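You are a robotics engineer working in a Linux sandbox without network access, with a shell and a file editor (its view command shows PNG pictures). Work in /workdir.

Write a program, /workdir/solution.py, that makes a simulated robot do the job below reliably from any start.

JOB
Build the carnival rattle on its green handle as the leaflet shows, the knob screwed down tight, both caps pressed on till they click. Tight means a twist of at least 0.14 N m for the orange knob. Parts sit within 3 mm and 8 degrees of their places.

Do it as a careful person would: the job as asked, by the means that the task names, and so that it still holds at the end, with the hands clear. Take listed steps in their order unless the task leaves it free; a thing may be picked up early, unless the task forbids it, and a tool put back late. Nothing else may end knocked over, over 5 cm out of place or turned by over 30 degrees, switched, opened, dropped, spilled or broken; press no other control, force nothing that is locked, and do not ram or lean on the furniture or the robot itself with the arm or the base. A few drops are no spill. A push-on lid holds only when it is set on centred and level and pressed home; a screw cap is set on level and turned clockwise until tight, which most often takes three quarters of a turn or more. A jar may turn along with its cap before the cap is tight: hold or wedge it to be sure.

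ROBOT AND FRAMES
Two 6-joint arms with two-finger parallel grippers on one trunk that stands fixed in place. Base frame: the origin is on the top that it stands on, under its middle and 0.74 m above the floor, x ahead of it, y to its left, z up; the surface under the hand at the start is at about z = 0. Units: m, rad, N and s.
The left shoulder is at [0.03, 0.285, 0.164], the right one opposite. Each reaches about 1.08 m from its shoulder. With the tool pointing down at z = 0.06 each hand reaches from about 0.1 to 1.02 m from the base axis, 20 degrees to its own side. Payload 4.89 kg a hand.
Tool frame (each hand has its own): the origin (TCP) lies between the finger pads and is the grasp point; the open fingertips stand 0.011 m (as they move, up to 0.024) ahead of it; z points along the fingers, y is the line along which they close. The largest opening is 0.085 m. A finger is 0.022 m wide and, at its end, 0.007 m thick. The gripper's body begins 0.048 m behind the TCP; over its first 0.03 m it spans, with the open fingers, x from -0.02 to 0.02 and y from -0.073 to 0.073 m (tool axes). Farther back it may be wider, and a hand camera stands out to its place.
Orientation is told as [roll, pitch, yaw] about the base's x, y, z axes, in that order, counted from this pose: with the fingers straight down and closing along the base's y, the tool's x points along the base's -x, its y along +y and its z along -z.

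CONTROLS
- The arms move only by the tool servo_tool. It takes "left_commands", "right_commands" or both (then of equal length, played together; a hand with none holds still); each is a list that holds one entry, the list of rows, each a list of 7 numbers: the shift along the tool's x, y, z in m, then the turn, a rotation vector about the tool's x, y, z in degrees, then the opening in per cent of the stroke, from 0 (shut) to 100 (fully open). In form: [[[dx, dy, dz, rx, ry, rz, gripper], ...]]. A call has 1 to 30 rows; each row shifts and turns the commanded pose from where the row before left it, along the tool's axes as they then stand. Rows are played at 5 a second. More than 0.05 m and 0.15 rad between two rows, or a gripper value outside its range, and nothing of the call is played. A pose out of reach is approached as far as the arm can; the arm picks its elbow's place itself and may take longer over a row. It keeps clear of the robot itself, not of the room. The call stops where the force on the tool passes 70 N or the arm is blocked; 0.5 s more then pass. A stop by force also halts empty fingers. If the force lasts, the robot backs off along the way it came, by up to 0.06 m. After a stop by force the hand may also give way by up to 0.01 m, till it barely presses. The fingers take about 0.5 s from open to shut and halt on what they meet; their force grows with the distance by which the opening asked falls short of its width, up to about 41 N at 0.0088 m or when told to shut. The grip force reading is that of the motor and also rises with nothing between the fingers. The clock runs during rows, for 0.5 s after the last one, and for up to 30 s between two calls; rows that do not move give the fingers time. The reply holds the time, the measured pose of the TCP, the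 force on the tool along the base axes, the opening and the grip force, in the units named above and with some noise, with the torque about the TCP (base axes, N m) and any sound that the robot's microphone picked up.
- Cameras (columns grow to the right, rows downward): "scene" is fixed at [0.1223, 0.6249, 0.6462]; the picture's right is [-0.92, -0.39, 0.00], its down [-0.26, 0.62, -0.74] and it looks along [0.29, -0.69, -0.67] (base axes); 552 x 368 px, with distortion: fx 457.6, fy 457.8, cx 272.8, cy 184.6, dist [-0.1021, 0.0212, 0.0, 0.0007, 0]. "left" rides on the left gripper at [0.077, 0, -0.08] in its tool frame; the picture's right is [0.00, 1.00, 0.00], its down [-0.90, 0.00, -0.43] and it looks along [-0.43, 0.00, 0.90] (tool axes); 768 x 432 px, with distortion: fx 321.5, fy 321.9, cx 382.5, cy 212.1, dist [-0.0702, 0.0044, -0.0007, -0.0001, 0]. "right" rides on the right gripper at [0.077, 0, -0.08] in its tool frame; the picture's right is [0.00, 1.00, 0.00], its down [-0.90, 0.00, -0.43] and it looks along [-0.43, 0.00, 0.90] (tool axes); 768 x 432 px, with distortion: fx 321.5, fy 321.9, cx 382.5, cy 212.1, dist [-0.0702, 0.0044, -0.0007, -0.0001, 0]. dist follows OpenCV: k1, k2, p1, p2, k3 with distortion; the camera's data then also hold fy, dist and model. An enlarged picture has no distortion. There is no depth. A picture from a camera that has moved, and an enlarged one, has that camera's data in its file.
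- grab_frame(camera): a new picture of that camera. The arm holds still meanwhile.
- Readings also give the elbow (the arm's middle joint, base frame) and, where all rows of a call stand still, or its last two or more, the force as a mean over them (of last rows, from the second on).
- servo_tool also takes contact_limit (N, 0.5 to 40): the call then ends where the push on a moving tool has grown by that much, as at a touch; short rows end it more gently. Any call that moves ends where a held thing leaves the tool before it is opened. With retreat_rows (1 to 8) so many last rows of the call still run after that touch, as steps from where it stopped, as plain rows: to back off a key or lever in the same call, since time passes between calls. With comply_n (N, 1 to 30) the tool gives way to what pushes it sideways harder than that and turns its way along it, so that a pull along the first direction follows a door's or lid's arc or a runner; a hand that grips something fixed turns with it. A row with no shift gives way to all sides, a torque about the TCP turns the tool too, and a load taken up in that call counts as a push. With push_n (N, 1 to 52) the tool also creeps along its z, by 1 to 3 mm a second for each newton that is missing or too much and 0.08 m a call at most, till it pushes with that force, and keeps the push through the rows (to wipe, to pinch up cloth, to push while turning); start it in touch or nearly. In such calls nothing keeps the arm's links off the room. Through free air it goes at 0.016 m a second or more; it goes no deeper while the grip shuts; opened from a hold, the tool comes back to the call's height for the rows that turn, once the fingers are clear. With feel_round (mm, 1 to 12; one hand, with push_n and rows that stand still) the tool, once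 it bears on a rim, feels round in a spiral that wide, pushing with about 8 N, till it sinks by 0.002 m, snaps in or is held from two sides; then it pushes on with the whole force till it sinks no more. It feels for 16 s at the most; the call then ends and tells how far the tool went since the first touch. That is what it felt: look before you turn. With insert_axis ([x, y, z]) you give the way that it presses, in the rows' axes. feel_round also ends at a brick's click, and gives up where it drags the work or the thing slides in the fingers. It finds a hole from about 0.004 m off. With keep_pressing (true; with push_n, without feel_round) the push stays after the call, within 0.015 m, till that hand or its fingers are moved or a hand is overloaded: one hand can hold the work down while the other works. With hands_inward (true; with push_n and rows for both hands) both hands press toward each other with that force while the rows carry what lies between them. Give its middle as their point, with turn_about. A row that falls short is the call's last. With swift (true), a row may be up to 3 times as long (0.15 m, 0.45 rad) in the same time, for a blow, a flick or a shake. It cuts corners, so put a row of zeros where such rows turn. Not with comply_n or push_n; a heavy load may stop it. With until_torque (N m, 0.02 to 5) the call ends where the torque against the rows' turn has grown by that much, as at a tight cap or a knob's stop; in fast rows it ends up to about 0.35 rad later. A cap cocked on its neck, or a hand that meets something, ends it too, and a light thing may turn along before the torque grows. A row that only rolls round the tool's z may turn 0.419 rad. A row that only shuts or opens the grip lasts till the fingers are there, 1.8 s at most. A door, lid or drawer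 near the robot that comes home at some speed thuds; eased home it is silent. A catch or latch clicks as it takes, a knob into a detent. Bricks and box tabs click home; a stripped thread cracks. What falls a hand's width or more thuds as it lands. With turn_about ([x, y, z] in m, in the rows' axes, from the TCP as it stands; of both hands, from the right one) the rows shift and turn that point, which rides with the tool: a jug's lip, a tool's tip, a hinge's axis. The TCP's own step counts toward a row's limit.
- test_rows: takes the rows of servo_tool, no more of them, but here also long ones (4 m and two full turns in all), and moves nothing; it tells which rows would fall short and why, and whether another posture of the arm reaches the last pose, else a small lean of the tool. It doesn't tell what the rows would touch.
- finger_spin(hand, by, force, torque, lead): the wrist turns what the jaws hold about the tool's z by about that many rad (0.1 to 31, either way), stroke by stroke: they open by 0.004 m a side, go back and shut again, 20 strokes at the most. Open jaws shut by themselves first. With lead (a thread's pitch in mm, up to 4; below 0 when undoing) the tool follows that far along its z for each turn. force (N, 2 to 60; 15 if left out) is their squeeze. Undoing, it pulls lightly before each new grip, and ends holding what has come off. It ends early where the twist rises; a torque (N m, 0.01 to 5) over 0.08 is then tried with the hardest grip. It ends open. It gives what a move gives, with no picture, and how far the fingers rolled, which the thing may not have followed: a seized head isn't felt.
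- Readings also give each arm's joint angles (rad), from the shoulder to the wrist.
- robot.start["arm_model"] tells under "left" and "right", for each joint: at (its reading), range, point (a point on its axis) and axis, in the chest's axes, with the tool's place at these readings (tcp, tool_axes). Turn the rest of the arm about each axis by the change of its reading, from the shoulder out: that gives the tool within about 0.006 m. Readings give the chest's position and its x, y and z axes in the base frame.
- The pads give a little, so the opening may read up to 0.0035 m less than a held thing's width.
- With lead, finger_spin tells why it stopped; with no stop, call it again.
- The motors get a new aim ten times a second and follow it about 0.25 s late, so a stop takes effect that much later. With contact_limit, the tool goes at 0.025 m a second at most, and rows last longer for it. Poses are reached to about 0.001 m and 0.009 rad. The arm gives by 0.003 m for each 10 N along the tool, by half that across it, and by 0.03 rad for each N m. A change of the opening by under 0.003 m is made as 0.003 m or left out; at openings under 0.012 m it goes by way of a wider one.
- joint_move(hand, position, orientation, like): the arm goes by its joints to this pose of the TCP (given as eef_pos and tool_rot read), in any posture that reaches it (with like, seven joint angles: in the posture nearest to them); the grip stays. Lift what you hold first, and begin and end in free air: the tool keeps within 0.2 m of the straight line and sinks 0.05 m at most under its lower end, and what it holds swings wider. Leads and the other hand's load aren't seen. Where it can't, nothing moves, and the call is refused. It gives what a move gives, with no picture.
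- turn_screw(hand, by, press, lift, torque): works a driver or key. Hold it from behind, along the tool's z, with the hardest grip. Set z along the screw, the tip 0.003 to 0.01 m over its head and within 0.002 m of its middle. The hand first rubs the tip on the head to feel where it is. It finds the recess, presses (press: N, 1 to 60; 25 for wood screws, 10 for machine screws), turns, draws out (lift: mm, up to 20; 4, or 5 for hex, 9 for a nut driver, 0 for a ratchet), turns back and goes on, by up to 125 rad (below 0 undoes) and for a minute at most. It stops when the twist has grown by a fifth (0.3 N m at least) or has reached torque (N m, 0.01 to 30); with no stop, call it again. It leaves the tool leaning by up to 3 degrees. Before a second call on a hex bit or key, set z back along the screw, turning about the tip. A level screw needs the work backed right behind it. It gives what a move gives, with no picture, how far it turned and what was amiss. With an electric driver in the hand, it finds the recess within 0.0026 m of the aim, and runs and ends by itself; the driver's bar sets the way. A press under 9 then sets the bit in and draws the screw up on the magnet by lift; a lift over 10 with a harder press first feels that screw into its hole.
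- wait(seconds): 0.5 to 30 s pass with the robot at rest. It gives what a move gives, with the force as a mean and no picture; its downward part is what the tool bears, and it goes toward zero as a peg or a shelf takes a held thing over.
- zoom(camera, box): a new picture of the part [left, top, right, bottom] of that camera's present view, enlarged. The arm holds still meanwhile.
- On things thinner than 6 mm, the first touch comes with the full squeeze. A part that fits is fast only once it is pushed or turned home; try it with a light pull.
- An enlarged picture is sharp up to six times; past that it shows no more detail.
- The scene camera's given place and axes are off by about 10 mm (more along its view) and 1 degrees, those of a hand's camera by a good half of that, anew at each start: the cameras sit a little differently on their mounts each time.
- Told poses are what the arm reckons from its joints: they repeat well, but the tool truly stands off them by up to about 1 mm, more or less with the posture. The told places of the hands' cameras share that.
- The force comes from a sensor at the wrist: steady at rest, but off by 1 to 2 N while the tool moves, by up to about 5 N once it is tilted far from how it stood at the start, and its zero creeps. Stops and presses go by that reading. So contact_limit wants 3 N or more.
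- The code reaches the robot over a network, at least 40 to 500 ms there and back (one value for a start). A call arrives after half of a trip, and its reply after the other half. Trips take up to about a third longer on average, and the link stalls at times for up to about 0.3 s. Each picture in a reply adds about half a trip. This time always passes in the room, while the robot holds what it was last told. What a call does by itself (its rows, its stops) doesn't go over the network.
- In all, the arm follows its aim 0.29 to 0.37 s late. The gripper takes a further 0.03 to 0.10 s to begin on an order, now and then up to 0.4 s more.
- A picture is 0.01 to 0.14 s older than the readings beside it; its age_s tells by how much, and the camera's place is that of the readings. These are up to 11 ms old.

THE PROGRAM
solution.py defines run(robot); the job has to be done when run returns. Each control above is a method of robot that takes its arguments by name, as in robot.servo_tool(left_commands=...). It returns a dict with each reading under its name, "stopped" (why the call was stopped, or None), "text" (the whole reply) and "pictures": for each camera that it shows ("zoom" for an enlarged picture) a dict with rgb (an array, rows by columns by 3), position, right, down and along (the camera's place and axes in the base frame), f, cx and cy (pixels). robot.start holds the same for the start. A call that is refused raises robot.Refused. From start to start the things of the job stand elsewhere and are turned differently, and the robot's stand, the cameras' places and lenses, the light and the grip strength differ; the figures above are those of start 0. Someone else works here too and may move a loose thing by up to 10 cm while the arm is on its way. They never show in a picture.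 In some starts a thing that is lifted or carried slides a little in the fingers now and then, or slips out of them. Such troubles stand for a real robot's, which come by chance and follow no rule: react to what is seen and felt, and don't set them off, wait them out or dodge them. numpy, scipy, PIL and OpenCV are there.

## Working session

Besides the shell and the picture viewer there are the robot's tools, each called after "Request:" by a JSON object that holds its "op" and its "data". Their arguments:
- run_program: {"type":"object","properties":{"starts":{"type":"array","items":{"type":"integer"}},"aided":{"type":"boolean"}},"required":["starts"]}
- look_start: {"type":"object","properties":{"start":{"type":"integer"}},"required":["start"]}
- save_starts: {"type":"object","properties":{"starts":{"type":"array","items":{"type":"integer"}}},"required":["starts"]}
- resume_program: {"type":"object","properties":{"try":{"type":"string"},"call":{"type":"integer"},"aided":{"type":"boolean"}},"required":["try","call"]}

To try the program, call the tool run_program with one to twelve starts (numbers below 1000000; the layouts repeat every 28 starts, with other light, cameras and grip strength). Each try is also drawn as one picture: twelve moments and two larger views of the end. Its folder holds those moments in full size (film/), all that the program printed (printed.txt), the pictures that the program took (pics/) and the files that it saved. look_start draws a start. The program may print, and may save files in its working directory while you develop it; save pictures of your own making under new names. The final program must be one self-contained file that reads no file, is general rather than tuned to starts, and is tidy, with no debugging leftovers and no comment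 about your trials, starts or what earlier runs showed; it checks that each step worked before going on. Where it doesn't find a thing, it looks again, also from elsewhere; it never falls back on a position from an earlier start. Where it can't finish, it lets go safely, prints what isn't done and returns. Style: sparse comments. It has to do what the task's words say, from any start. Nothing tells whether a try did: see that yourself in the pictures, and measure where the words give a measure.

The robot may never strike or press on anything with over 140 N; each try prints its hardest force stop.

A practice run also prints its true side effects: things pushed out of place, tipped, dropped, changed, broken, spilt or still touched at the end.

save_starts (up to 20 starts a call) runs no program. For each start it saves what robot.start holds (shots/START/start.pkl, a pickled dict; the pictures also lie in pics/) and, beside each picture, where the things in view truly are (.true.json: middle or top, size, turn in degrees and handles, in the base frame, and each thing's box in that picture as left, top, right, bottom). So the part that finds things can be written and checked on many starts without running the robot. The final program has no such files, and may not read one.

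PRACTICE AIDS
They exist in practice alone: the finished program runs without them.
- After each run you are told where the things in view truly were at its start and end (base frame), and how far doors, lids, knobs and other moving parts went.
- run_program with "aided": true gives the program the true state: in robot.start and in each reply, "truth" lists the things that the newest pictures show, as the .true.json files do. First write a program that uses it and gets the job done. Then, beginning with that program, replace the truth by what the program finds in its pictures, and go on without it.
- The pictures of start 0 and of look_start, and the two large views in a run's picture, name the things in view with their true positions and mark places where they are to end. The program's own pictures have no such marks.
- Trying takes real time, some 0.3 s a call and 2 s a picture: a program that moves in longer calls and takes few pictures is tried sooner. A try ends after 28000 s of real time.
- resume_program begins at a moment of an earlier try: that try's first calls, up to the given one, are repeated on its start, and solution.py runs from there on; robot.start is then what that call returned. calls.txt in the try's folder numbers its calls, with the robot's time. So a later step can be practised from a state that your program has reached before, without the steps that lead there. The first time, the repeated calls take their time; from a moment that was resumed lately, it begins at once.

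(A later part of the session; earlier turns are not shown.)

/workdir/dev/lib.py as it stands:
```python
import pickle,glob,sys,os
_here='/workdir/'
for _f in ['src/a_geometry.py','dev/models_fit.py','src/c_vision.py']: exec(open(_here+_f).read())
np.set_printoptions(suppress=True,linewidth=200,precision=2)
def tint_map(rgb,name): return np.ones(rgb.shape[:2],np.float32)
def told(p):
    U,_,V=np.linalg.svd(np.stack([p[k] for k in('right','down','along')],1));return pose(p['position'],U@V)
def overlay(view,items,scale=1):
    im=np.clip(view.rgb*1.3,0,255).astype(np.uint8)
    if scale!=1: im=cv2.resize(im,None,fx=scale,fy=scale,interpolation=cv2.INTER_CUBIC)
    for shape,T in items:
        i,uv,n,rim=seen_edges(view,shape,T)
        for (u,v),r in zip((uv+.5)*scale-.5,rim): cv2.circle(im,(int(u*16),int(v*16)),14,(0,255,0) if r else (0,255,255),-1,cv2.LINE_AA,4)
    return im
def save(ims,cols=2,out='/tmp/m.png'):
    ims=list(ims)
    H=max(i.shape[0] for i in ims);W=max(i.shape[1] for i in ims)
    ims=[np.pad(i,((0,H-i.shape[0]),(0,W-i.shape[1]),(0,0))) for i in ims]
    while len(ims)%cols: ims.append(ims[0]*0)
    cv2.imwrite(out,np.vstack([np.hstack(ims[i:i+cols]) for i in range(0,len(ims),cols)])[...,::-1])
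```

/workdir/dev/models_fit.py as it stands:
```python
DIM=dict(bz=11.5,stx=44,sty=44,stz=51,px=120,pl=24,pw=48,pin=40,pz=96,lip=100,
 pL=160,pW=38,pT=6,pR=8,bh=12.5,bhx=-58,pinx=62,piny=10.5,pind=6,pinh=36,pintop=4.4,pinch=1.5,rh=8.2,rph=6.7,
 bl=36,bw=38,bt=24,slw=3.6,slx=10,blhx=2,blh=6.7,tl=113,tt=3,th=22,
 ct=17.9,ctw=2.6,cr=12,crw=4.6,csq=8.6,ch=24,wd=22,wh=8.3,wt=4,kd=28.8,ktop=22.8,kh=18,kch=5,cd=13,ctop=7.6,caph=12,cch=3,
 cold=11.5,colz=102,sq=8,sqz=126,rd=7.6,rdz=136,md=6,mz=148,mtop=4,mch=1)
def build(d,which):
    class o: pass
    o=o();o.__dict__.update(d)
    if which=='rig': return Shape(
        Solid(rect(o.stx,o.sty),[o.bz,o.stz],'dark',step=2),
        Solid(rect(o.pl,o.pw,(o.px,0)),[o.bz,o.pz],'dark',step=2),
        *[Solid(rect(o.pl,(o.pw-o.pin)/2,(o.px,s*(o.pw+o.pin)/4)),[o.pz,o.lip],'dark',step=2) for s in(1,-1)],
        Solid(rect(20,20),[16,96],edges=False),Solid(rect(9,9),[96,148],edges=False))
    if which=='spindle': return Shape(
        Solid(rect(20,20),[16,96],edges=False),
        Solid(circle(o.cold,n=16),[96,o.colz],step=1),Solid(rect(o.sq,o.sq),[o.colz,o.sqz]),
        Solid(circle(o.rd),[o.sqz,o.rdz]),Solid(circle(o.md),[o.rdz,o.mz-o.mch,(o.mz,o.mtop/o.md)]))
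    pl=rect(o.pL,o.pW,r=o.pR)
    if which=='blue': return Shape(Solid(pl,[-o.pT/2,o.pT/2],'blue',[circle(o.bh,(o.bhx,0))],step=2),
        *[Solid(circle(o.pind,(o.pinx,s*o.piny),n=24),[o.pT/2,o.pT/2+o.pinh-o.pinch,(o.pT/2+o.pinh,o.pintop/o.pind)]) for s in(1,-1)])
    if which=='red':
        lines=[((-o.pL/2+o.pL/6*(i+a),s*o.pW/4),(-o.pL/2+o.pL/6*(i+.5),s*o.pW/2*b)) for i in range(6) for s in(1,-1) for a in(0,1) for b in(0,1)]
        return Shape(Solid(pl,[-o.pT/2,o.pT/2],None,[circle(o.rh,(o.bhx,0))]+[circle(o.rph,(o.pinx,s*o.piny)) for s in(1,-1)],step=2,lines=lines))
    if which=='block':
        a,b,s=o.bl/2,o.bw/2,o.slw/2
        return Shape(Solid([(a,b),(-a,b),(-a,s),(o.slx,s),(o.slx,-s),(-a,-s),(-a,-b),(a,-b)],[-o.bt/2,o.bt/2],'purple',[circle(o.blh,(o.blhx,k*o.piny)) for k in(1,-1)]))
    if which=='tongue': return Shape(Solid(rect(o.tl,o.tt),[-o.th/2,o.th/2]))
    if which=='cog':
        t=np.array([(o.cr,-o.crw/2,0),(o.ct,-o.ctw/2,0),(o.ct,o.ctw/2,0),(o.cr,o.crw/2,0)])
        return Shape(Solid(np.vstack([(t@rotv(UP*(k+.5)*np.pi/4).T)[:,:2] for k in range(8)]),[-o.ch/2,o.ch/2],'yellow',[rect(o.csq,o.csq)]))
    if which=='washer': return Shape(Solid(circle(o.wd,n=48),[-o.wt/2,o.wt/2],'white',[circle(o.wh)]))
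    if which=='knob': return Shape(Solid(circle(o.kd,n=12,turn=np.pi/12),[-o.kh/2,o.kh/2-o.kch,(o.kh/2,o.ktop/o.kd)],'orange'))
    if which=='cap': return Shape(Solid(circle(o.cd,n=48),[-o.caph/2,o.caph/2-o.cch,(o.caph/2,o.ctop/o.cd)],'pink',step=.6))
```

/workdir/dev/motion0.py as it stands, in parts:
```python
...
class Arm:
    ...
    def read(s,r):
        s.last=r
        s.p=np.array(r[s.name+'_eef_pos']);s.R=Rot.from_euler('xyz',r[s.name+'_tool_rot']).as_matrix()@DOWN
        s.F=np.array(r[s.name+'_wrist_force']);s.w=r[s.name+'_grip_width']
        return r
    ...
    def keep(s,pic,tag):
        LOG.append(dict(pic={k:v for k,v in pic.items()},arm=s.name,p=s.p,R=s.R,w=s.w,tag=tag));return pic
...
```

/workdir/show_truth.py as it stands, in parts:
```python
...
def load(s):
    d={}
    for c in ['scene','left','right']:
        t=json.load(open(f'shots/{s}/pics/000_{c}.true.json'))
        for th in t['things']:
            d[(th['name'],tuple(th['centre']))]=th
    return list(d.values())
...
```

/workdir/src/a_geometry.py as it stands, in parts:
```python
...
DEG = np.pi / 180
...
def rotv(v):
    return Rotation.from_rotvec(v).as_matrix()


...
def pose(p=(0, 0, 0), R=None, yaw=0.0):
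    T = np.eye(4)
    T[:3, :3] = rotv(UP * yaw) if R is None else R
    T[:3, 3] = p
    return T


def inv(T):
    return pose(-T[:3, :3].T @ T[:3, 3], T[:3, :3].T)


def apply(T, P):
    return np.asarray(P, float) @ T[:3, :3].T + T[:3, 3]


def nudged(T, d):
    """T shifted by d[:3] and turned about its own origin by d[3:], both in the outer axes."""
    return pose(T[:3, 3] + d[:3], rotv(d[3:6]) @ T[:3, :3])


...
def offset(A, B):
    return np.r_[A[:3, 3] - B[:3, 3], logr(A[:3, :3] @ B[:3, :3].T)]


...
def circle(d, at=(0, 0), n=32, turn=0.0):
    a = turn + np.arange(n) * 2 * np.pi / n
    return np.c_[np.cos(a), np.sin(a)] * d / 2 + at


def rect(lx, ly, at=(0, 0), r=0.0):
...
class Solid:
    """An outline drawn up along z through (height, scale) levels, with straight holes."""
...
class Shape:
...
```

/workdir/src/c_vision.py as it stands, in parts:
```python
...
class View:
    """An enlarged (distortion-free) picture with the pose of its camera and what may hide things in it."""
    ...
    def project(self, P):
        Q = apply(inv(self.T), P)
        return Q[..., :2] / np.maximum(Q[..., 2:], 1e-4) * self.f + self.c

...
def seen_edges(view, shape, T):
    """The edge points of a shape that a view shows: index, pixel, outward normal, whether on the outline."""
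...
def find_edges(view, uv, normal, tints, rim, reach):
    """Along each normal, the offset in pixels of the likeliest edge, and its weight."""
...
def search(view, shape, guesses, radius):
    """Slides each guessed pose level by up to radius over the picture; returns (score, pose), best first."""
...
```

```bash
cd /workdir; cat > dev/fitdim.py <<'E'
def fitdims(groups,d,free,reaches=(8,5,4,3,3,3),verbose=True,dsig=2.0):
    """groups: list of dict(which, views, place(x,k), sigma, x). Joint fit of dims and group parameters."""
    d=dict(d);d0=dict(d)
    for reach in reaches:
        shapes={w:build(d,w) for w in {g['which'] for g in groups}}
        dP={}
        for w in shapes:
            dP[w]=[]
            for f in free:
                e=dict(d);e[f]+=1e-5;s=build(e,w)
                dP[w].append((s.points-shapes[w].points)/1e-5 if len(s.points)==len(shapes[w].points) else shapes[w].points*0)
        blocks=[]
        for g in groups:
            sh=shapes[g['which']];x=g['x'];rs=[];Js=[];Ds=[];Ws=[]
            for k,v in enumerate(g['views']):
                T=g['place'](x,k)
                i,uv,n,rim=seen_edges(v,sh,T)
                if not len(i): continue
                s,w=find_edges(v,uv,n,sh.tints[i],rim,reach)
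                P=sh.points[i]
                f=lambda T,P:np.sum((v.project(apply(T,P))-uv)*n,1)
                rs.append(-s);Ws.append(w)
                Js.append(np.array([f(g['place'](x+1e-6*e,k),P)/1e-6 for e in np.eye(len(x))]).T)
                Ds.append(np.array([f(T,P+q[i]*1e-3)/1e-3 for q in dP[g['which']]]).T.reshape(len(i),len(free)))
            blocks.append([np.concatenate(a) for a in(rs,Js,Ds,Ws)])
        sd=np.zeros(len(free));sx=[np.zeros(len(g['x'])) for g in groups]
        for scale in np.geomspace(0.6*reach,0.2*reach,6):
            S=np.eye(len(free))/dsig**2;b=np.array([d[f]-d0[f] for f in free])/dsig**2;keep=[]
            for g,(r,J,Dm,w0),s in zip(groups,blocks,sx):
                w=0.3*w0/(1+((r+J@s+Dm@sd)/scale)**2)**2;sg=np.asarray(g['sigma'],float)
                A=np.linalg.inv(J.T@(w[:,None]*J)+np.diag(sg**-2));B=J.T@(w[:,None]*Dm);c=J.T@(w*r)+g['x']/sg**2
                S+=Dm.T@(w[:,None]*Dm)-B.T@A@B;b+=Dm.T@(w*r)-B.T@A@c;keep.append((A,B,c))
            sd=-np.linalg.solve(S,b) if free else sd;sx=[-A@(c+B@sd) for A,B,c in keep]
        for f,s in zip(free,sd): d[f]+=s
        for g,s,(r,J,Dm,w0) in zip(groups,sx,blocks):
            g['x']=g['x']+s;e=r+J@s+Dm@sd;g['share']=np.mean((abs(e)<1.5)&(w0>.2));g['med']=np.median(abs(e[w0>.2]))
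    if verbose and free: print({f:(round(float(d[f]),2),round(float(s),2)) for f,s in zip(free,np.sqrt(np.diag(np.linalg.inv(S))))})
    return d
E
cat > dev/cal3.py <<'E'
exec(open('/workdir/dev/lib.py').read());exec(open('/workdir/dev/fitdim.py').read())
d=dict(DIM,stx=50,sty=50,stz=50,pl=30,pw=49,pin=40)
rig=build(d,'rig');G=[]
for st in(0,1,2):
  D=pickle.load(open(f'runs/008_start{st}/log.pkl','rb'));T0=pose(D['H'],yaw=-np.pi/2)
  for l in D['log']:
    if l['tag']!='cal':continue
    v=View(l['pic'],told(l['pic']));sc,T=search(v,rig,[T0],0.02)[0]
    G.append(dict(which='rig',views=[v],place=lambda x,k,T=T:nudged(T,x),sigma=[.01]*3+[.02]*3,x=np.zeros(6),T0=T0))
fitdims(G,d,[],(12,8))
d=fitdims(G,d,'stx sty stz bz pl pw pin lip pz'.split(),(10,8,6,4,3,3))
for g in G: print(round(g['share'],2),round(g['med'],2),offset(g['place'](g['x'],0),g['T0'])*1e3)
rig=build(d,'rig')
save([overlay(g['views'][0],[(rig,g['place'](g['x'],0))]) for g in G[:4]])
E
python3 dev/cal3.py
```

```text
{'stx': (48.87, 0.05), 'sty': (48.85, 0.04), 'stz': (58.35, 0.89), 'bz': (7.65, 0.89), 'pl': (28.54, 0.04), 'pw': (48.78, 0.04), 'pin': (40.01, 0.05), 'lip': (98.21, 0.88), 'pz': (94.31, 0.88)}
1.0 0.09 [  4.96  -7.85  -1.22 -19.18  -9.34   5.22]
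0.91 0.07 [-12.04  -5.17   0.07 -12.39  17.82   5.36]
0.97 0.09 [-8.61 11.34  1.01 15.14 10.19  5.34]
0.86 0.06 [-13.53   3.7    4.99   3.8   19.61   3.72]
0.94 0.06 [-12.83  -6.08   2.26 -12.21  17.67   1.13]
0.99 0.11 [-4.65 -1.17 -2.38 -7.47  3.64 -4.52]
0.97 0.12 [-1.13 -6.09 -2.39 -5.44 -4.02 -4.99]
0.98 0.11 [ 4.89 -2.22 -1.91  3.99 -3.77 -4.21]
0.95 0.14 [ 0.65 -5.78 -2.48 -3.28 -2.88 -4.55]
0.98 0.1 [-2.3  -4.62 -4.37 -5.5  -0.69 -5.37]
0.96 0.1 [ 1.61  2.41  5.9   0.91 -1.74 -0.39]
0.91 0.1 [ 2.04  0.28  6.12  1.94 -1.65 -0.66]
0.97 0.08 [ 0.37 -0.66  5.63 -0.38 -3.77 -0.41]
0.94 0.08 [ 3.05 -0.7   4.96  0.58 -3.01 -1.67]
0.96 0.08 [ 2.94  2.11  4.82  1.26 -2.13 -1.03]
0.98 0.06 [-0.66  6.14 -1.16  9.25 -2.74  6.05]
0.95 0.06 [-6.01  2.76 -1.33  2.29  7.17  5.94]
0.98 0.07 [-2.13 -2.21 -1.8  -7.18 -0.14  6.11]
0.98 0.09 [-6.75  0.35 -0.08 -1.    8.49  7.01]
1.0 0.07 [-6.72  4.55 -0.88  3.77  4.82  7.38]
0.98 0.09 [ 0.14 -1.83  1.46 -2.61 -2.42  7.84]
0.91 0.08 [-2.26  0.55  1.66 -2.09  1.03  8.23]
0.99 0.07 [0.31 2.47 1.5  2.25 0.43 8.28]
0.98 0.07 [-1.23  2.53  2.23  4.16  2.58  7.02]
0.97 0.06 [-2.85  0.48  0.81 -0.62  3.49  7.14]
0.99 0.06 [-1.16  2.55  0.26 -3.92  1.54  5.34]
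0.95 0.06 [-0.44  0.85  0.46 -2.18 -4.34  5.09]
0.96 0.08 [ 1.69  1.99  0.74  2.94 -3.06  5.27]
0.98 0.11 [ 0.24  1.71  1.    1.67 -1.01  3.51]
0.99 0.06 [ 0.22  1.82 -0.34 -1.37 -6.76  3.52]
```

View /tmp/m.png

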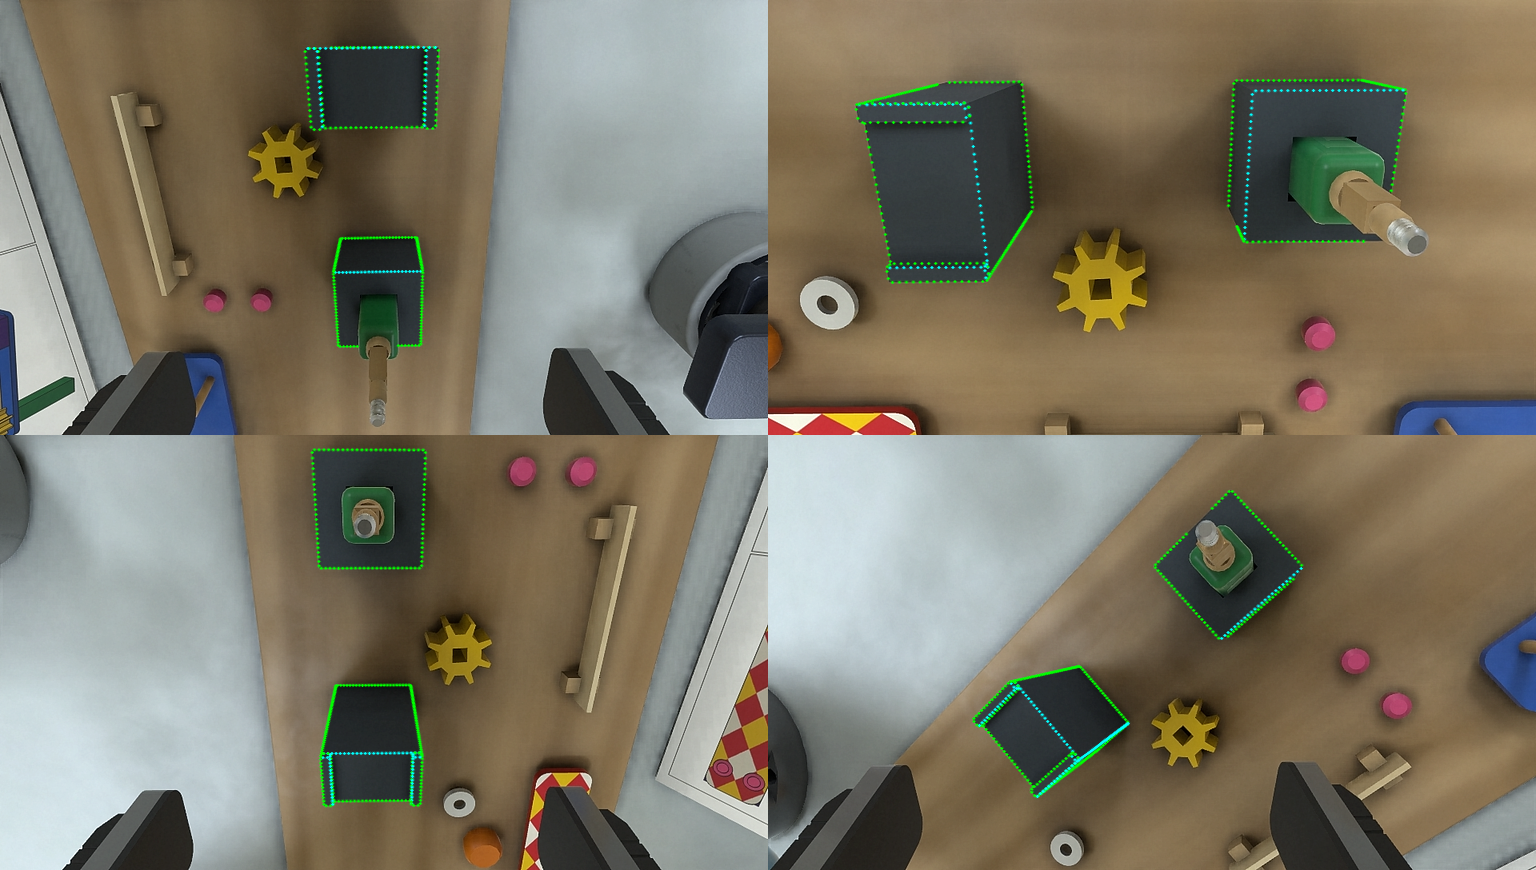

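```bash
cd /workdir; cat > dev/cal4.py <<'E'
exec(open('/workdir/dev/lib.py').read());exec(open('/workdir/dev/fitdim.py').read())
from scipy.optimize import least_squares
d=dict(DIM,stx=48,sty=48,stz=61,bz=11,pl=28,pw=48,pin=39.4,px=118)
rig=build(d,'rig');G=[]
for st in(0,1,2,5,6,9,24,25):
  D=pickle.load(open(f'runs/008_start{st}/log.pkl','rb'));T0=pose(D['H'],yaw=-np.pi/2)
  for l in D['log']:
    if l['tag']!='cal':continue
    v=View(l['pic'],told(l['pic']));sc,T=search(v,rig,[T0],0.02)[0]
    G.append(dict(which='rig',views=[v],place=lambda x,k,T=T:nudged(T,x),sigma=[.03]*3+[.06]*3,x=np.zeros(6),T0=T0,st=st,l=l))
fitdims(G,d,[],(12,8))
d=fitdims(G,d,'stx sty stz bz pl pw pin lip'.split(),(6,4,3,3))
out=[dict(st=g['st'],arm=g['l']['arm'],tool=pose(g['l']['p'],g['l']['R']),told=g['views'][0].T,rel=inv(g['views'][0].T)@g['place'](g['x'],0),T0=g['T0'],share=g['share']) for g in G]
print(np.array([g['share'] for g in G]))
pickle.dump(out,open('/tmp/cal4.pkl','wb'))
E
python3 dev/cal4.py
cat > dev/cal5.py <<'E'
exec(open('/workdir/dev/lib.py').read())
from scipy.optimize import least_squares
O=pickle.load(open('/tmp/cal4.pkl','rb'))
for mode in('told','tool'):
  print(mode)
  for st in(0,1,2,5,6,9,24,25):
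    for arm in('left','right'):
        o=[q for q in O if q['st']==st and q['arm']==arm]
        M0=inv(o[1]['tool'])@o[1]['told']
        def res(x,w=.1):
            r=[]
            for q in o:
                C=(q['told'] if mode=='told' else q['tool']@M0)@pose(x[:3],rotv(x[3:6]))
                rel=q['rel'].copy();rel[:3,3]=apply(q['rel'],[.06,0,.06])*(1+x[10])
                W=pose(q['T0'][:3,3]+[0,-.06,.06]+x[6:9],yaw=-np.pi/2+x[9])
                r.append(offset(C@rel,W)*np.array([1,1,1,w,w,w]))
            return np.r_[np.ravel(r),x[10]*.02]*1e3
        s=least_squares(res,np.zeros(11),x_scale=1e-3)
        r=res(s.x,1)[:-1].reshape(-1,6)
        print(st,arm[0],s.x*1e3,'rms',np.sqrt((r**2).mean(0)))
E
python3 dev/cal5.py
```

```text
{'stx': (48.04, 0.03), 'sty': (48.01, 0.03), 'stz': (60.78, 0.12), 'bz': (10.86, 0.14), 'pl': (28.07, 0.02), 'pw': (47.97, 0.02), 'pin': (39.35, 0.03), 'lip': (99.84, 0.07)}
[1.   0.92 0.97 0.86 0.94 0.99 0.96 0.98 0.95 0.98 0.96 0.91 0.97 0.95 0.96 0.98 0.95 0.98 0.99 1.   0.98 0.91 0.99 0.98 0.97 0.99 0.95 0.96 0.98 0.99 0.97 0.88 0.98 0.95 0.96 0.97 0.92 0.98 0.99
 0.94 0.99 0.92 0.97 0.95 0.84 0.97 0.93 0.83 0.94 1.   0.94 0.91 0.98 0.96 0.89 0.98 0.92 0.95 0.96 1.   0.64 0.56 0.98 0.98 0.9  0.99 0.96 1.   0.98 1.   0.98 0.91 0.98 0.94 0.95 0.97 0.92 0.95
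 0.94 1.  ]
told
0 l [  3.66   4.58   4.1  -17.81   9.76   5.32  -1.42   0.82   1.71   4.83  -2.29] rms [0.06 0.04 0.17 1.32 0.61 0.1 ]
0 r [ 2.85  3.84 -0.07  4.56  7.59 -7.43 -0.12 -2.57  1.79  5.16 -3.64] rms [0.04 0.04 0.13 1.59 1.3  0.4 ]
1 l [ 1.06 -3.02  5.39  0.73 -1.38 -2.04  0.72 -0.11 -0.1   0.52  4.86] rms [0.12 0.12 0.15 0.43 2.06 0.43]
1 r [ 0.37  3.06 -0.14 -8.64 -5.6   6.87 -1.11  1.03  1.46 -2.78  2.52] rms [0.07 0.13 0.12 0.77 1.6  0.37]
2 l [-0.11  1.36  3.41 -2.34 -1.63  6.81  0.69 -0.58  0.63  1.32  0.35] rms [0.08 0.09 0.1  0.63 1.06 0.22]
2 r [ 1.25  1.9   1.09  3.18 -1.35  8.09  0.58  1.42  0.95 -2.78  3.62] rms [0.11 0.12 0.11 1.2  1.56 0.35]
5 l [ 1.56 -4.56  1.22 -4.3  -2.81 -3.78  0.48 -0.42 -0.27 -2.16  4.07] rms [0.18 0.17 0.22 2.26 3.61 0.71]
5 r [-7.92 -7.47  1.82 -7.24  0.02 -3.9   1.49  1.27  1.63  3.5  -0.77] rms [0.08 0.07 0.11 1.   1.46 0.45]
6 l [ -4.09  -5.38  -2.96   9.89  -2.29 -11.29   0.14  -0.48   0.5    4.1    0.11] rms [0.06 0.11 0.16 0.73 2.67 0.31]
6 r [ -5.68   1.66 -10.49   2.2   -0.94 -13.72   1.64   0.65   1.64   8.48  -1.75] rms [0.15 0.1  0.12 2.01 3.48 4.3 ]
9 l [  3.78  -2.12 -12.79  -9.55  -1.89  -9.75   0.65   0.23  -0.37   0.42   4.27] rms [0.06 0.08 0.11 2.07 2.47 0.42]
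9 r [ 1.29  0.83 -2.59  1.52 -3.32 -0.1  -0.31  2.26  1.33  0.11  0.79] rms [0.08 0.1  0.13 1.76 1.89 0.19]
24 l [  0.14  -8.47  -6.05 -13.04  22.39 -53.35   1.89  -0.03   4.49  49.96 -26.14] rms [ 1.36  0.91  3.11 13.89 16.1   3.74]
24 r [-1.66  3.84  6.62 -7.14  1.48  4.49 -1.57  0.51  0.81 -1.57  5.53] rms [0.04 0.08 0.17 1.22 1.63 0.22]
25 l [  4.06  -5.06  13.26 -12.9   13.54   1.75  -0.05  -0.05   0.13  -2.11   0.27] rms [0.1  0.08 0.1  0.71 0.31 0.3 ]
25 r [ 4.81 -1.93  4.61  4.51  5.64 -7.02  1.71  1.79  0.62 -0.49  2.93] rms [0.12 0.1  0.15 1.61 2.52 0.48]
tool
0 l [  3.4    4.92   5.01 -19.1    9.25   6.57  -0.57   0.47   0.65   3.39  -0.02] rms [0.11 0.04 0.13 1.42 1.1  0.47]
0 r [ 4.9   3.28  0.22  3.08  8.05 -4.21 -0.12 -0.26  0.26  1.83  0.61] rms [0.06 0.08 0.09 1.11 1.01 0.61]
1 l [ 1.17 -3.36  5.35  0.85 -2.89 -1.94  0.19 -0.4   0.8  -0.04  1.2 ] rms [0.11 0.14 0.06 0.92 2.11 0.42]
1 r [-0.91  3.8   1.67 -7.72 -4.54  3.19 -0.05 -0.21  0.79  0.24 -1.45] rms [0.06 0.06 0.09 0.43 1.47 1.  ]
2 l [ 0.14  0.64  2.94 -2.21 -0.43  6.75  0.22 -0.04  0.28  3.31  3.56] rms [0.09 0.1  0.12 1.09 0.74 1.02]
2 r [-0.32  0.91  2.58  3.29  1.07  4.3  -0.01  0.16 -0.48  0.55  2.33] rms [0.08 0.06 0.12 1.09 1.53 0.9 ]
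5 l [ 2.27 -5.01  2.49 -5.   -1.95 -3.35  0.4   0.34 -0.62 -2.28 -0.24] rms [0.23 0.21 0.21 2.46 3.66 0.4 ]
5 r [-8.79 -9.01  1.73 -6.97 -1.9  -0.15  0.32  0.16  0.24 -0.49  2.64] rms [0.07 0.08 0.14 0.58 1.51 1.01]
6 l [-3.47 -5.09 -3.12 11.85 -3.58 -7.78  0.13  0.01  0.69  1.66  1.08] rms [0.12 0.13 0.05 0.68 1.99 0.98]
6 r [ -6.2    0.68 -11.35   2.55  -2.01 -12.7    0.36  -0.02   1.77   5.63  -0.94] rms [0.13 0.13 0.12 2.38 3.42 5.25]
9 l [  4.15  -2.98 -11.81  -8.37  -4.25  -5.86  -0.18   0.24  -0.29  -3.49  -1.71] rms [0.05 0.08 0.03 1.25 1.73 1.12]
9 r [-0.39  0.67 -1.56  1.66 -4.16 -0.97 -0.01  0.49 -0.02 -0.39  2.74] rms [0.06 0.06 0.1  1.53 1.26 0.68]
24 l [ -0.62  -9.04  -6.35 -12.27  22.15 -53.8    1.18  -1.01   4.26  51.42 -24.91] rms [ 1.34  0.86  2.97 14.54 16.86  4.18]
24 r [-1.99  4.64  8.71 -6.01  2.14  1.8  -0.09  0.16 -0.3  -0.16  3.73] rms [0.13 0.07 0.13 1.   0.76 1.42]
25 l [  4.41  -5.55  13.   -13.23  14.16  -0.48  -0.23   0.33  -0.17  -0.55   1.99] rms [0.07 0.08 0.15 0.59 0.37 0.41]
25 r [  3.12  -3.05   5.79   5.2    7.81 -10.98   0.98   0.41   0.5    3.77  -3.12] rms [0.1  0.12 0.1  1.53 2.78 0.38]
```

```bash
cd /workdir; cat > dev/cal6.py <<'E'
exec(open('/workdir/dev/lib.py').read());exec(open('/workdir/dev/fitdim.py').read())
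from scipy.optimize import least_squares
O=pickle.load(open('/tmp/cal4.pkl','rb'))
MOUNT={};RIG={}
for st in(0,1,2,5,6,9,24,25):
    for arm in('left','right'):
        o=[q for q in O if q['st']==st and q['arm']==arm]
        M0=inv(o[1]['tool'])@o[1]['told'];o=[q for q in o if q['share']>.85]
        if len(o)<4: continue
        def res(x,w=.1):
            r=[]
            for q in o:
                C=q['tool']@M0@pose(x[:3],rotv(x[3:6]))
                rel=q['rel'].copy();rel[:3,3]=apply(q['rel'],[.06,0,.06])
                W=pose(q['T0'][:3,3]+[0,-.06,.06]+x[6:9],yaw=-np.pi/2+x[9])
                r.append(offset(C@rel,W)*np.array([1,1,1,w,w,w]))
            return np.r_[np.ravel(r),x[6:]*.3]*1e3
        x=least_squares(res,np.zeros(10),x_scale=1e-3).x
        MOUNT[st,arm]=M0@pose(x[:3],rotv(x[3:6]));RIG[st,arm]=pose(o[0]['T0'][:3,3]+x[6:9],yaw=-np.pi/2+x[9])
pickle.dump((MOUNT,RIG),open('dev/mounts.pkl','wb'))
d=dict(DIM,stx=48,sty=48,stz=61,bz=11,pl=28,pw=48,pin=39.4,px=118)
NAME={'blue side plate':('blue',.022,'pL pW pR bh bhx pinx piny pind pinh pintop pinch'),'purple slotted block':('block',.023,'bl bw slw slx blhx blh piny'),'yellow cog':('cog',.023,'ct ctw cr crw csq'),
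'thin wooden tongue':('tongue',.0265,'tl tt th'),'pink cap':('cap',.017,'cd ctop cch'),'orange knob':('knob',.020,'kd ktop kch'),'white washer':('washer',.021,'wd wh'),'red checked side plate':('red',.022,'pL pW pR rh bhx pinx piny rph')}
Ds={st:pickle.load(open(f'runs/008_start{st}/log.pkl','rb')) for st in(0,1,2,5,6,9,24,25)}
ims=[]
for name,(w,z,free) in NAME.items():
    G=[];sh=build(d,w)
    for st,D in Ds.items():
        for l in D['log']:
            if l['tag']!=name or (st,l['arm']) not in MOUNT: continue
            t=D['T'][name][0]
            if t['tilt']>1: continue
            v=View(l['pic'],pose(l['p'],l['R'])@MOUNT[st,l['arm']])
            T0=pose([*t['centre'][:2],z],yaw=t['yaw']*DEG)
            sc,T=search(v,sh,[T0],0.004)[0]
            G.append(dict(which=w,views=[v],place=lambda x,k,T=T:nudged(T,x),sigma=[.003,.003,.00003,.0004,.0004,.03],x=np.zeros(6),T0=T0))
    print(name);e=fitdims(G,d,free.split(),(14,10,8,6,4,3,3))
    for g in G: print('   ',round(g['share'],2),round(g['med'],2),offset(g['place'](g['x'],0),g['T0'])*1e3)
    ims.append(overlay(G[0]['views'][0],[(build(e,w),G[0]['place'](G[0]['x'],0))]))
save(ims)
E
python3 dev/cal6.py
```

```text
blue side plate
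{'pL': (160.21, 0.11), 'pW': (38.15, 0.03), 'pR': (8.12, 0.2), 'bh': (12.53, 0.08), 'bhx': (-58.08, 0.08), 'pinx': (62.14, 0.08), 'piny': (10.51, 0.03), 'pind': (6.09, 0.05), 'pinh': (37.1, 0.26), 'pintop': (4.5, 0.09), 'pinch': (2.62, 0.31)}
    0.98 0.1 [-0.92  0.08 -0.   -0.01 -0.    0.  ]
    0.97 0.2 [ 0.19 -0.46  0.01  0.01 -0.   -0.35]
    0.97 0.07 [ 0.58  0.12  0.    0.01 -0.02 -0.94]
    0.98 0.26 [ 0.49  0.66 -0.   -0.   -0.01 -2.25]
    0.94 0.25 [-0.07  0.22  0.    0.01 -0.   -2.94]
    0.95 0.16 [-0.22  0.36 -0.    0.   -0.03 -2.22]
    0.98 0.13 [-0.49  0.48 -0.    0.   -0.   -0.68]
purple slotted block
{'bl': (36.13, 0.05), 'bw': (38.16, 0.05), 'slw': (3.45, 0.04), 'slx': (9.94, 0.1), 'blhx': (2.01, 0.04), 'blh': (6.58, 0.04), 'piny': (10.52, 0.03)}
    0.99 0.22 [-1.07 -0.   -0.   -0.01 -0.02 -0.54]
    0.9 0.2 [ 0.96 -0.21  0.   -0.    0.02 -2.98]
    0.98 0.11 [-0.22  0.17  0.    0.01 -0.02 -8.36]
yellow cog
{'ct': (19.0, 0.03), 'ctw': (2.74, 0.04), 'cr': (12.38, 0.02), 'crw': (4.25, 0.05), 'csq': (8.48, 0.04)}
    0.99 0.09 [-0.71  0.61 -0.   -0.   -0.03  0.5 ]
    0.98 0.17 [ 0.13  0.1   0.    0.02 -0.   -6.48]
    0.97 0.07 [ 0.48 -0.06 -0.   -0.   -0.04  3.55]
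    0.98 0.21 [ 0.61  0.67 -0.   -0.   -0.05 -4.02]
    0.97 0.2 [ 0.06  0.37  0.    0.02 -0.   -2.48]
    0.96 0.1 [-0.12  0.37  0.    0.02 -0.01  5.08]
    0.99 0.07 [-0.21  0.27 -0.   -0.   -0.03 -8.  ]
thin wooden tongue
{'tl': (113.51, 0.14), 'tt': (3.13, 0.02), 'th': (20.34, 0.24)}
    0.98 0.14 [-0.09 -0.17  0.   -0.    0.01  0.05]
    0.99 0.07 [ 0.13  0.06 -0.    0.   -0.02 -1.26]
    0.99 0.1 [ 0.02 -0.07 -0.    0.   -0.03 -0.69]
    1.0 0.09 [ 0.59  0.02 -0.   -0.   -0.02  0.01]
    0.99 0.09 [ 0.35 -0.21  0.    0.    0.03  1.86]
    0.99 0.09 [ 0.15  1.06  0.    0.   -0.   -0.34]
    0.99 0.07 [ 0.03  0.34 -0.   -0.   -0.    1.07]
    0.99 0.1 [1.09 0.34 0.   0.   0.01 0.14]
pink cap
{'cd': (13.22, 0.03), 'ctop': (7.99, 0.03), 'cch': (2.63, 0.3)}
    0.86 0.15 [-0.09 -0.32  0.   -0.   -0.01 -0.  ]
    0.9 0.11 [ 0.28  0.35 -0.    0.   -0.01  0.  ]
    0.97 0.16 [-0.16  0.08 -0.   -0.   -0.01  0.  ]
    0.93 0.14 [ 0.51  0.1  -0.    0.   -0.    0.  ]
    0.91 0.2 [-0.17  0.4   0.    0.   -0.01 -0.  ]
    0.9 0.14 [ 0.27  0.62  0.   -0.   -0.01 -0.  ]
    0.9 0.14 [ 0.75  0.66  0.   -0.   -0.01 -0.  ]
orange knob
{'kd': (28.19, 0.08), 'ktop': (22.06, 0.05), 'kch': (5.2, 0.53)}
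    0.47 1.53 [  0.43   0.26  -0.     0.     0.   -10.81]
    0.39 1.71 [ 0.28  0.28  0.    0.    0.   -0.62]
    0.47 1.54 [-0.05  0.18 -0.   -0.   -0.    4.38]
    0.43 1.6 [ 0.46  0.28  0.    0.   -0.   -3.15]
    0.46 1.49 [ 0.26  0.42  0.   -0.    0.    4.41]
    0.42 1.61 [ 0.28  0.35  0.   -0.   -0.   -5.88]
    0.48 1.6 [ 0.11  0.07 -0.   -0.    0.   -3.66]
    0.41 1.63 [ 1.03  0.39  0.   -0.    0.    4.44]
white washer
{'wd': (22.09, 0.03), 'wh': (8.53, 0.03)}
    0.93 0.24 [-0.16 -0.24  0.   -0.   -0.   -0.  ]
    0.91 0.15 [ 0.03 -0.21  0.   -0.   -0.   -0.  ]
    0.91 0.23 [ 0.05  0.24 -0.   -0.   -0.    0.  ]
    0.9 0.21 [ 0.83  0.35  0.    0.   -0.   -0.  ]
    0.92 0.18 [ 0.35  0.15  0.    0.   -0.   -0.  ]
    0.91 0.24 [ 0.38  0.74  0.   -0.   -0.   -0.  ]
    0.91 0.18 [ 0.08  0.06 -0.    0.   -0.    0.  ]
    0.91 0.21 [ 1.11  0.01  0.   -0.   -0.   -0.  ]
red checked side plate
{'pL': (160.03, 0.05), 'pW': (38.06, 0.03), 'pR': (7.83, 0.15), 'rh': (8.3, 0.06), 'bhx': (-58.1, 0.05), 'pinx': (62.01, 0.03), 'piny': (10.51, 0.03), 'rph': (6.74, 0.04)}
    0.98 0.32 [ 0.1  -0.03  0.    0.   -0.    0.14]
    0.99 0.19 [-0.07 -0.13  0.   -0.   -0.   -0.32]
    0.99 0.21 [ 0.12  0.1  -0.01  0.02 -0.   -1.05]
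    0.99 0.19 [ 0.61 -0.17 -0.    0.01 -0.01  0.69]
    0.98 0.28 [ 0.37  0.36  0.01 -0.   -0.01  0.97]
    0.97 0.34 [ 0.16  0.48  0.   -0.01 -0.    0.3 ]
    0.99 0.21 [-0.05  0.36 -0.01  0.01 -0.    0.39]
    0.98 0.35 [ 0.94  0.12  0.   -0.01 -0.    0.23]
```

View /tmp/m.png

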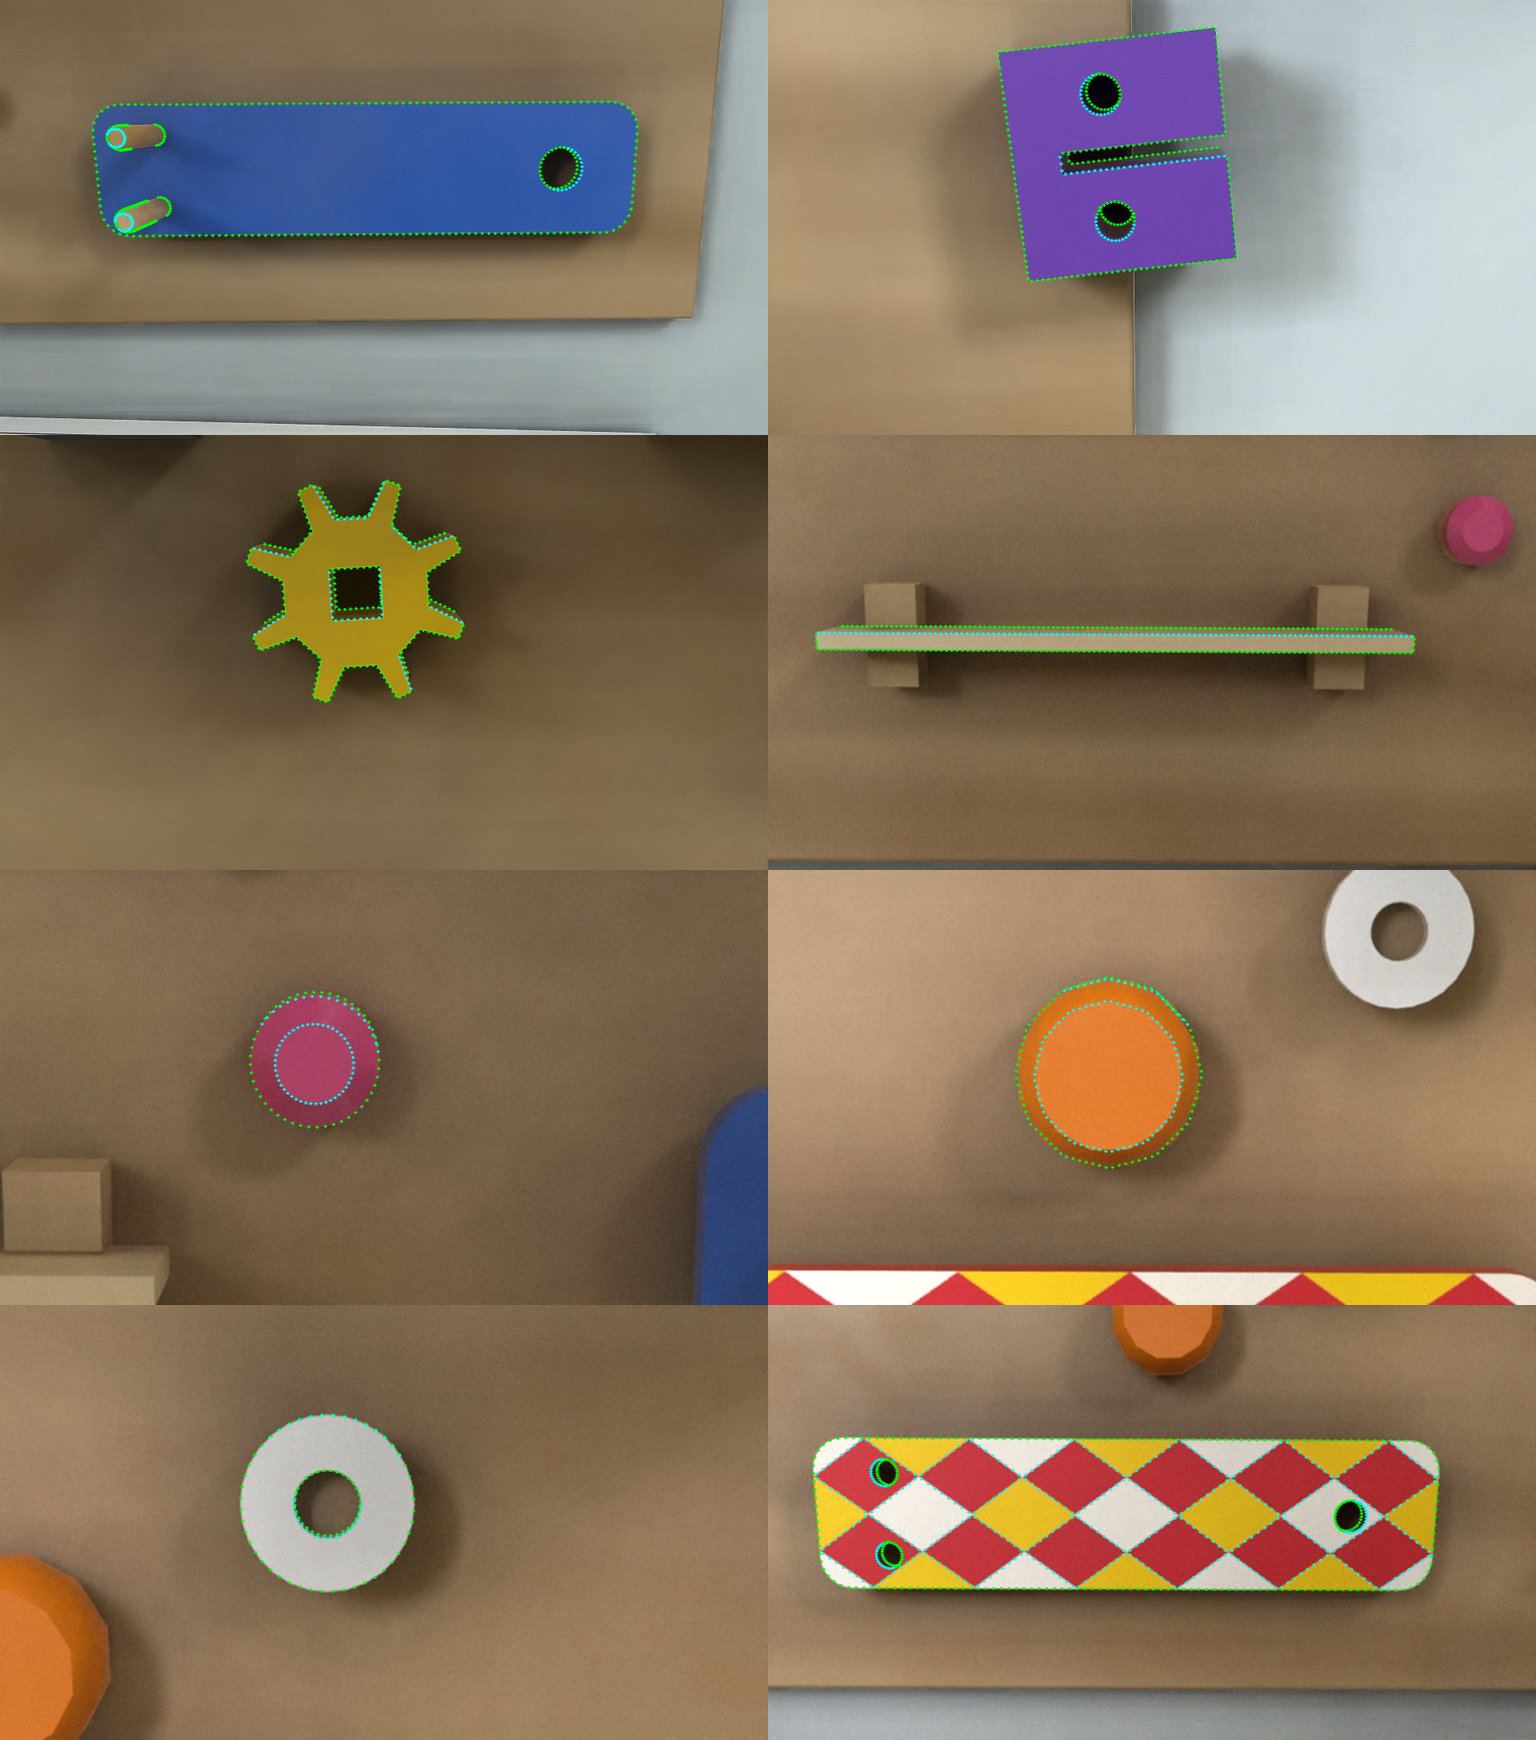

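```bash
cd /workdir; python3 - <<'E'
exec(open('/workdir/dev/lib.py').read())
ims=[]
for f,b in(('032',(200,20,500,260)),('053',(250,90,480,350))):
    im=cv2.imread(f'runs/004_start0/pics/{f}_zoom.png')[...,::-1][b[1]:b[3],b[0]:b[2]]
    ims.append(cv2.resize(np.clip(im*1.5,0,255).astype(np.uint8),None,fx=2.6,fy=2.6,interpolation=cv2.INTER_CUBIC))
save(ims)
E
```

```text
(no output)
```

View /tmp/m.png

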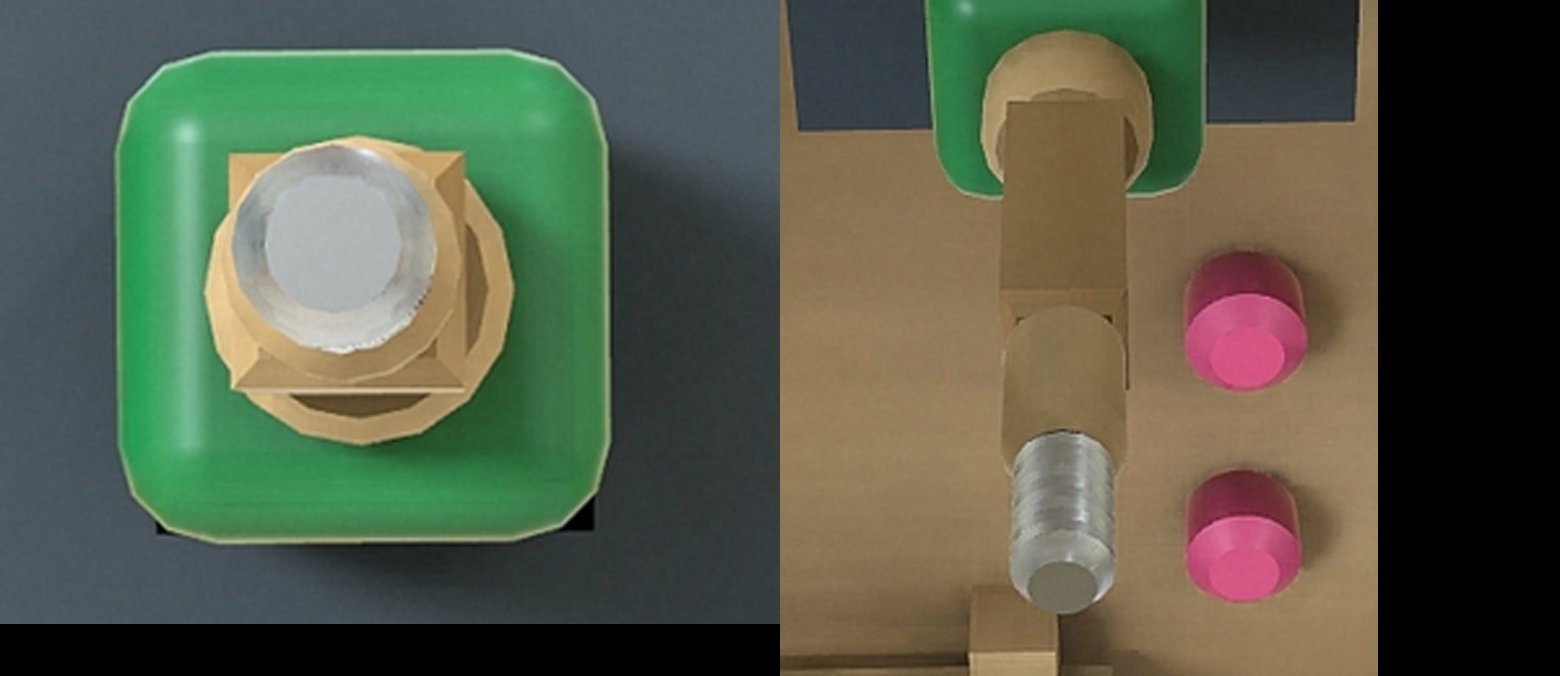

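```bash
cd /workdir; python3 - <<'E'
s=open('dev/models_fit.py').read()
a=s.index("    if which=='spindle'");b=s.index("    pl=rect")
s=s[:a]+"""    if which=='spindle': return Shape(
        Solid(rect(20,20,r=4.5),[16,96],edges=False),
        Solid(circle(o.cold,n=16),[96,o.colz-o.colc,(o.colz,o.colt/o.cold)],step=1),Solid(rect(o.sq,o.sq),[o.colz,o.sqz-o.sqc,(o.sqz,o.sqt/o.sq)]),
        Solid(circle(o.rd,n=16),[o.sqz,o.rdz-o.rdc,(o.rdz,o.rdt/o.rd)]),Solid(circle(o.md,n=16),[o.rdz,o.mz-o.mch,(o.mz,o.mtop/o.md)]))
"""+s[b:]
s=s.replace("cold=11.5,colz=102,sq=8,sqz=126,rd=7.6,rdz=136,md=6,mz=148,mtop=4,mch=1","cold=12,colz=102,colc=1,colt=10,sq=8,sqz=126,sqc=1.5,sqt=6,rd=7.8,rdz=137,rdc=1.5,rdt=6,md=6,mz=148,mtop=4,mch=2").replace("n=12,turn=np.pi/12","n=12")
open('dev/models_fit.py','w').write(s)
E
cat > dev/cal7.py <<'E'
exec(open('/workdir/dev/lib.py').read());exec(open('/workdir/dev/fitdim.py').read())
import json
MOUNT,RIG=pickle.load(open('dev/mounts.pkl','rb'))
d=dict(DIM);sh=build(d,'spindle');G=[]
Ds={st:pickle.load(open(f'runs/008_start{st}/log.pkl','rb')) for st in(0,1,2,5,6,9,24,25)}
for (st,arm),M in MOUNT.items():
    V=[View(l['pic'],pose(l['p'],l['R'])@M) for l in Ds[st]['log'] if l['tag']=='cal' and l['arm']==arm]
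    for v in V: G.append(dict(which='spindle',views=[v],place=lambda x,k,T=RIG[st,arm]:nudged(T,x),sigma=[.0003,.0003,.0002,.001,.001,.01],x=np.zeros(6)))
l=[l for l in Ds[0]['log'] if l['tag']=='cal'][1];Dl=inv(told(l['pic']))@pose(l['p'],l['R'])@MOUNT[0,'left']
for f in('032','053'):
    j=json.load(open(f'runs/004_start0/pics/{f}_zoom.json'));j['rgb']=cv2.imread(f'runs/004_start0/pics/{f}_zoom.png')[...,::-1]
    v=View(j,told(j)@Dl);T=search(v,sh,[RIG[0,'left']],.004)[0][1]
    G.append(dict(which='spindle',views=[v],place=lambda x,k,T=T:nudged(T,x),sigma=[.002,.002,.001,.004,.004,.01],x=np.zeros(6)))
e=fitdims(G,d,'cold colz colc colt sq sqz sqc sqt rd rdz rdc rdt md mz mtop mch'.split(),(6,5,4,3,3,3),dsig=1)
print(np.array([g['share'] for g in G]))
ims=[overlay(g['views'][0],[(build(e,'spindle'),g['place'](g['x'],0))],2.6) for g in G[-2:]]
save([ims[0][200:600,650:1100],ims[1][250:900,750:1200]])
E
python3 dev/cal7.py
```

```text
{'cold': (12.2, 0.03), 'colz': (102.08, 0.1), 'colc': (1.99, 0.2), 'colt': (10.03, 0.05), 'sq': (8.09, 0.02), 'sqz': (126.03, 0.12), 'sqc': (1.54, 0.13), 'sqt': (6.22, 0.11), 'rd': (7.71, 0.04), 'rdz': (137.79, 0.09), 'rdc': (1.78, 0.29), 'rdt': (6.15, 0.06), 'md': (6.17, 0.03), 'mz': (148.27, 0.09), 'mtop': (4.01, 0.04), 'mch': (1.59, 0.1)}
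[0.87 0.9  0.85 0.87 0.9  0.75 0.87 0.86 0.83 0.76 0.85 0.87 0.79 0.79 0.83 0.81 0.9  0.91 0.84 0.87 0.9  0.88 0.86 0.85 0.89 0.84 0.89 0.89 0.89 0.86 0.87 0.91 0.86 0.78 0.91 0.85 0.91 0.92 0.88
 0.85 0.73 0.84 0.84 0.71 0.84 0.84 0.88 0.89 0.83 0.82 0.8  0.85 0.8  0.7  0.87 0.8  0.83 0.75 0.83 0.8  0.8  0.88 0.89 0.88 0.8  0.84 0.89 0.89 0.83 0.85 0.78 0.86 0.84 0.84 0.78 0.88 0.89]
```

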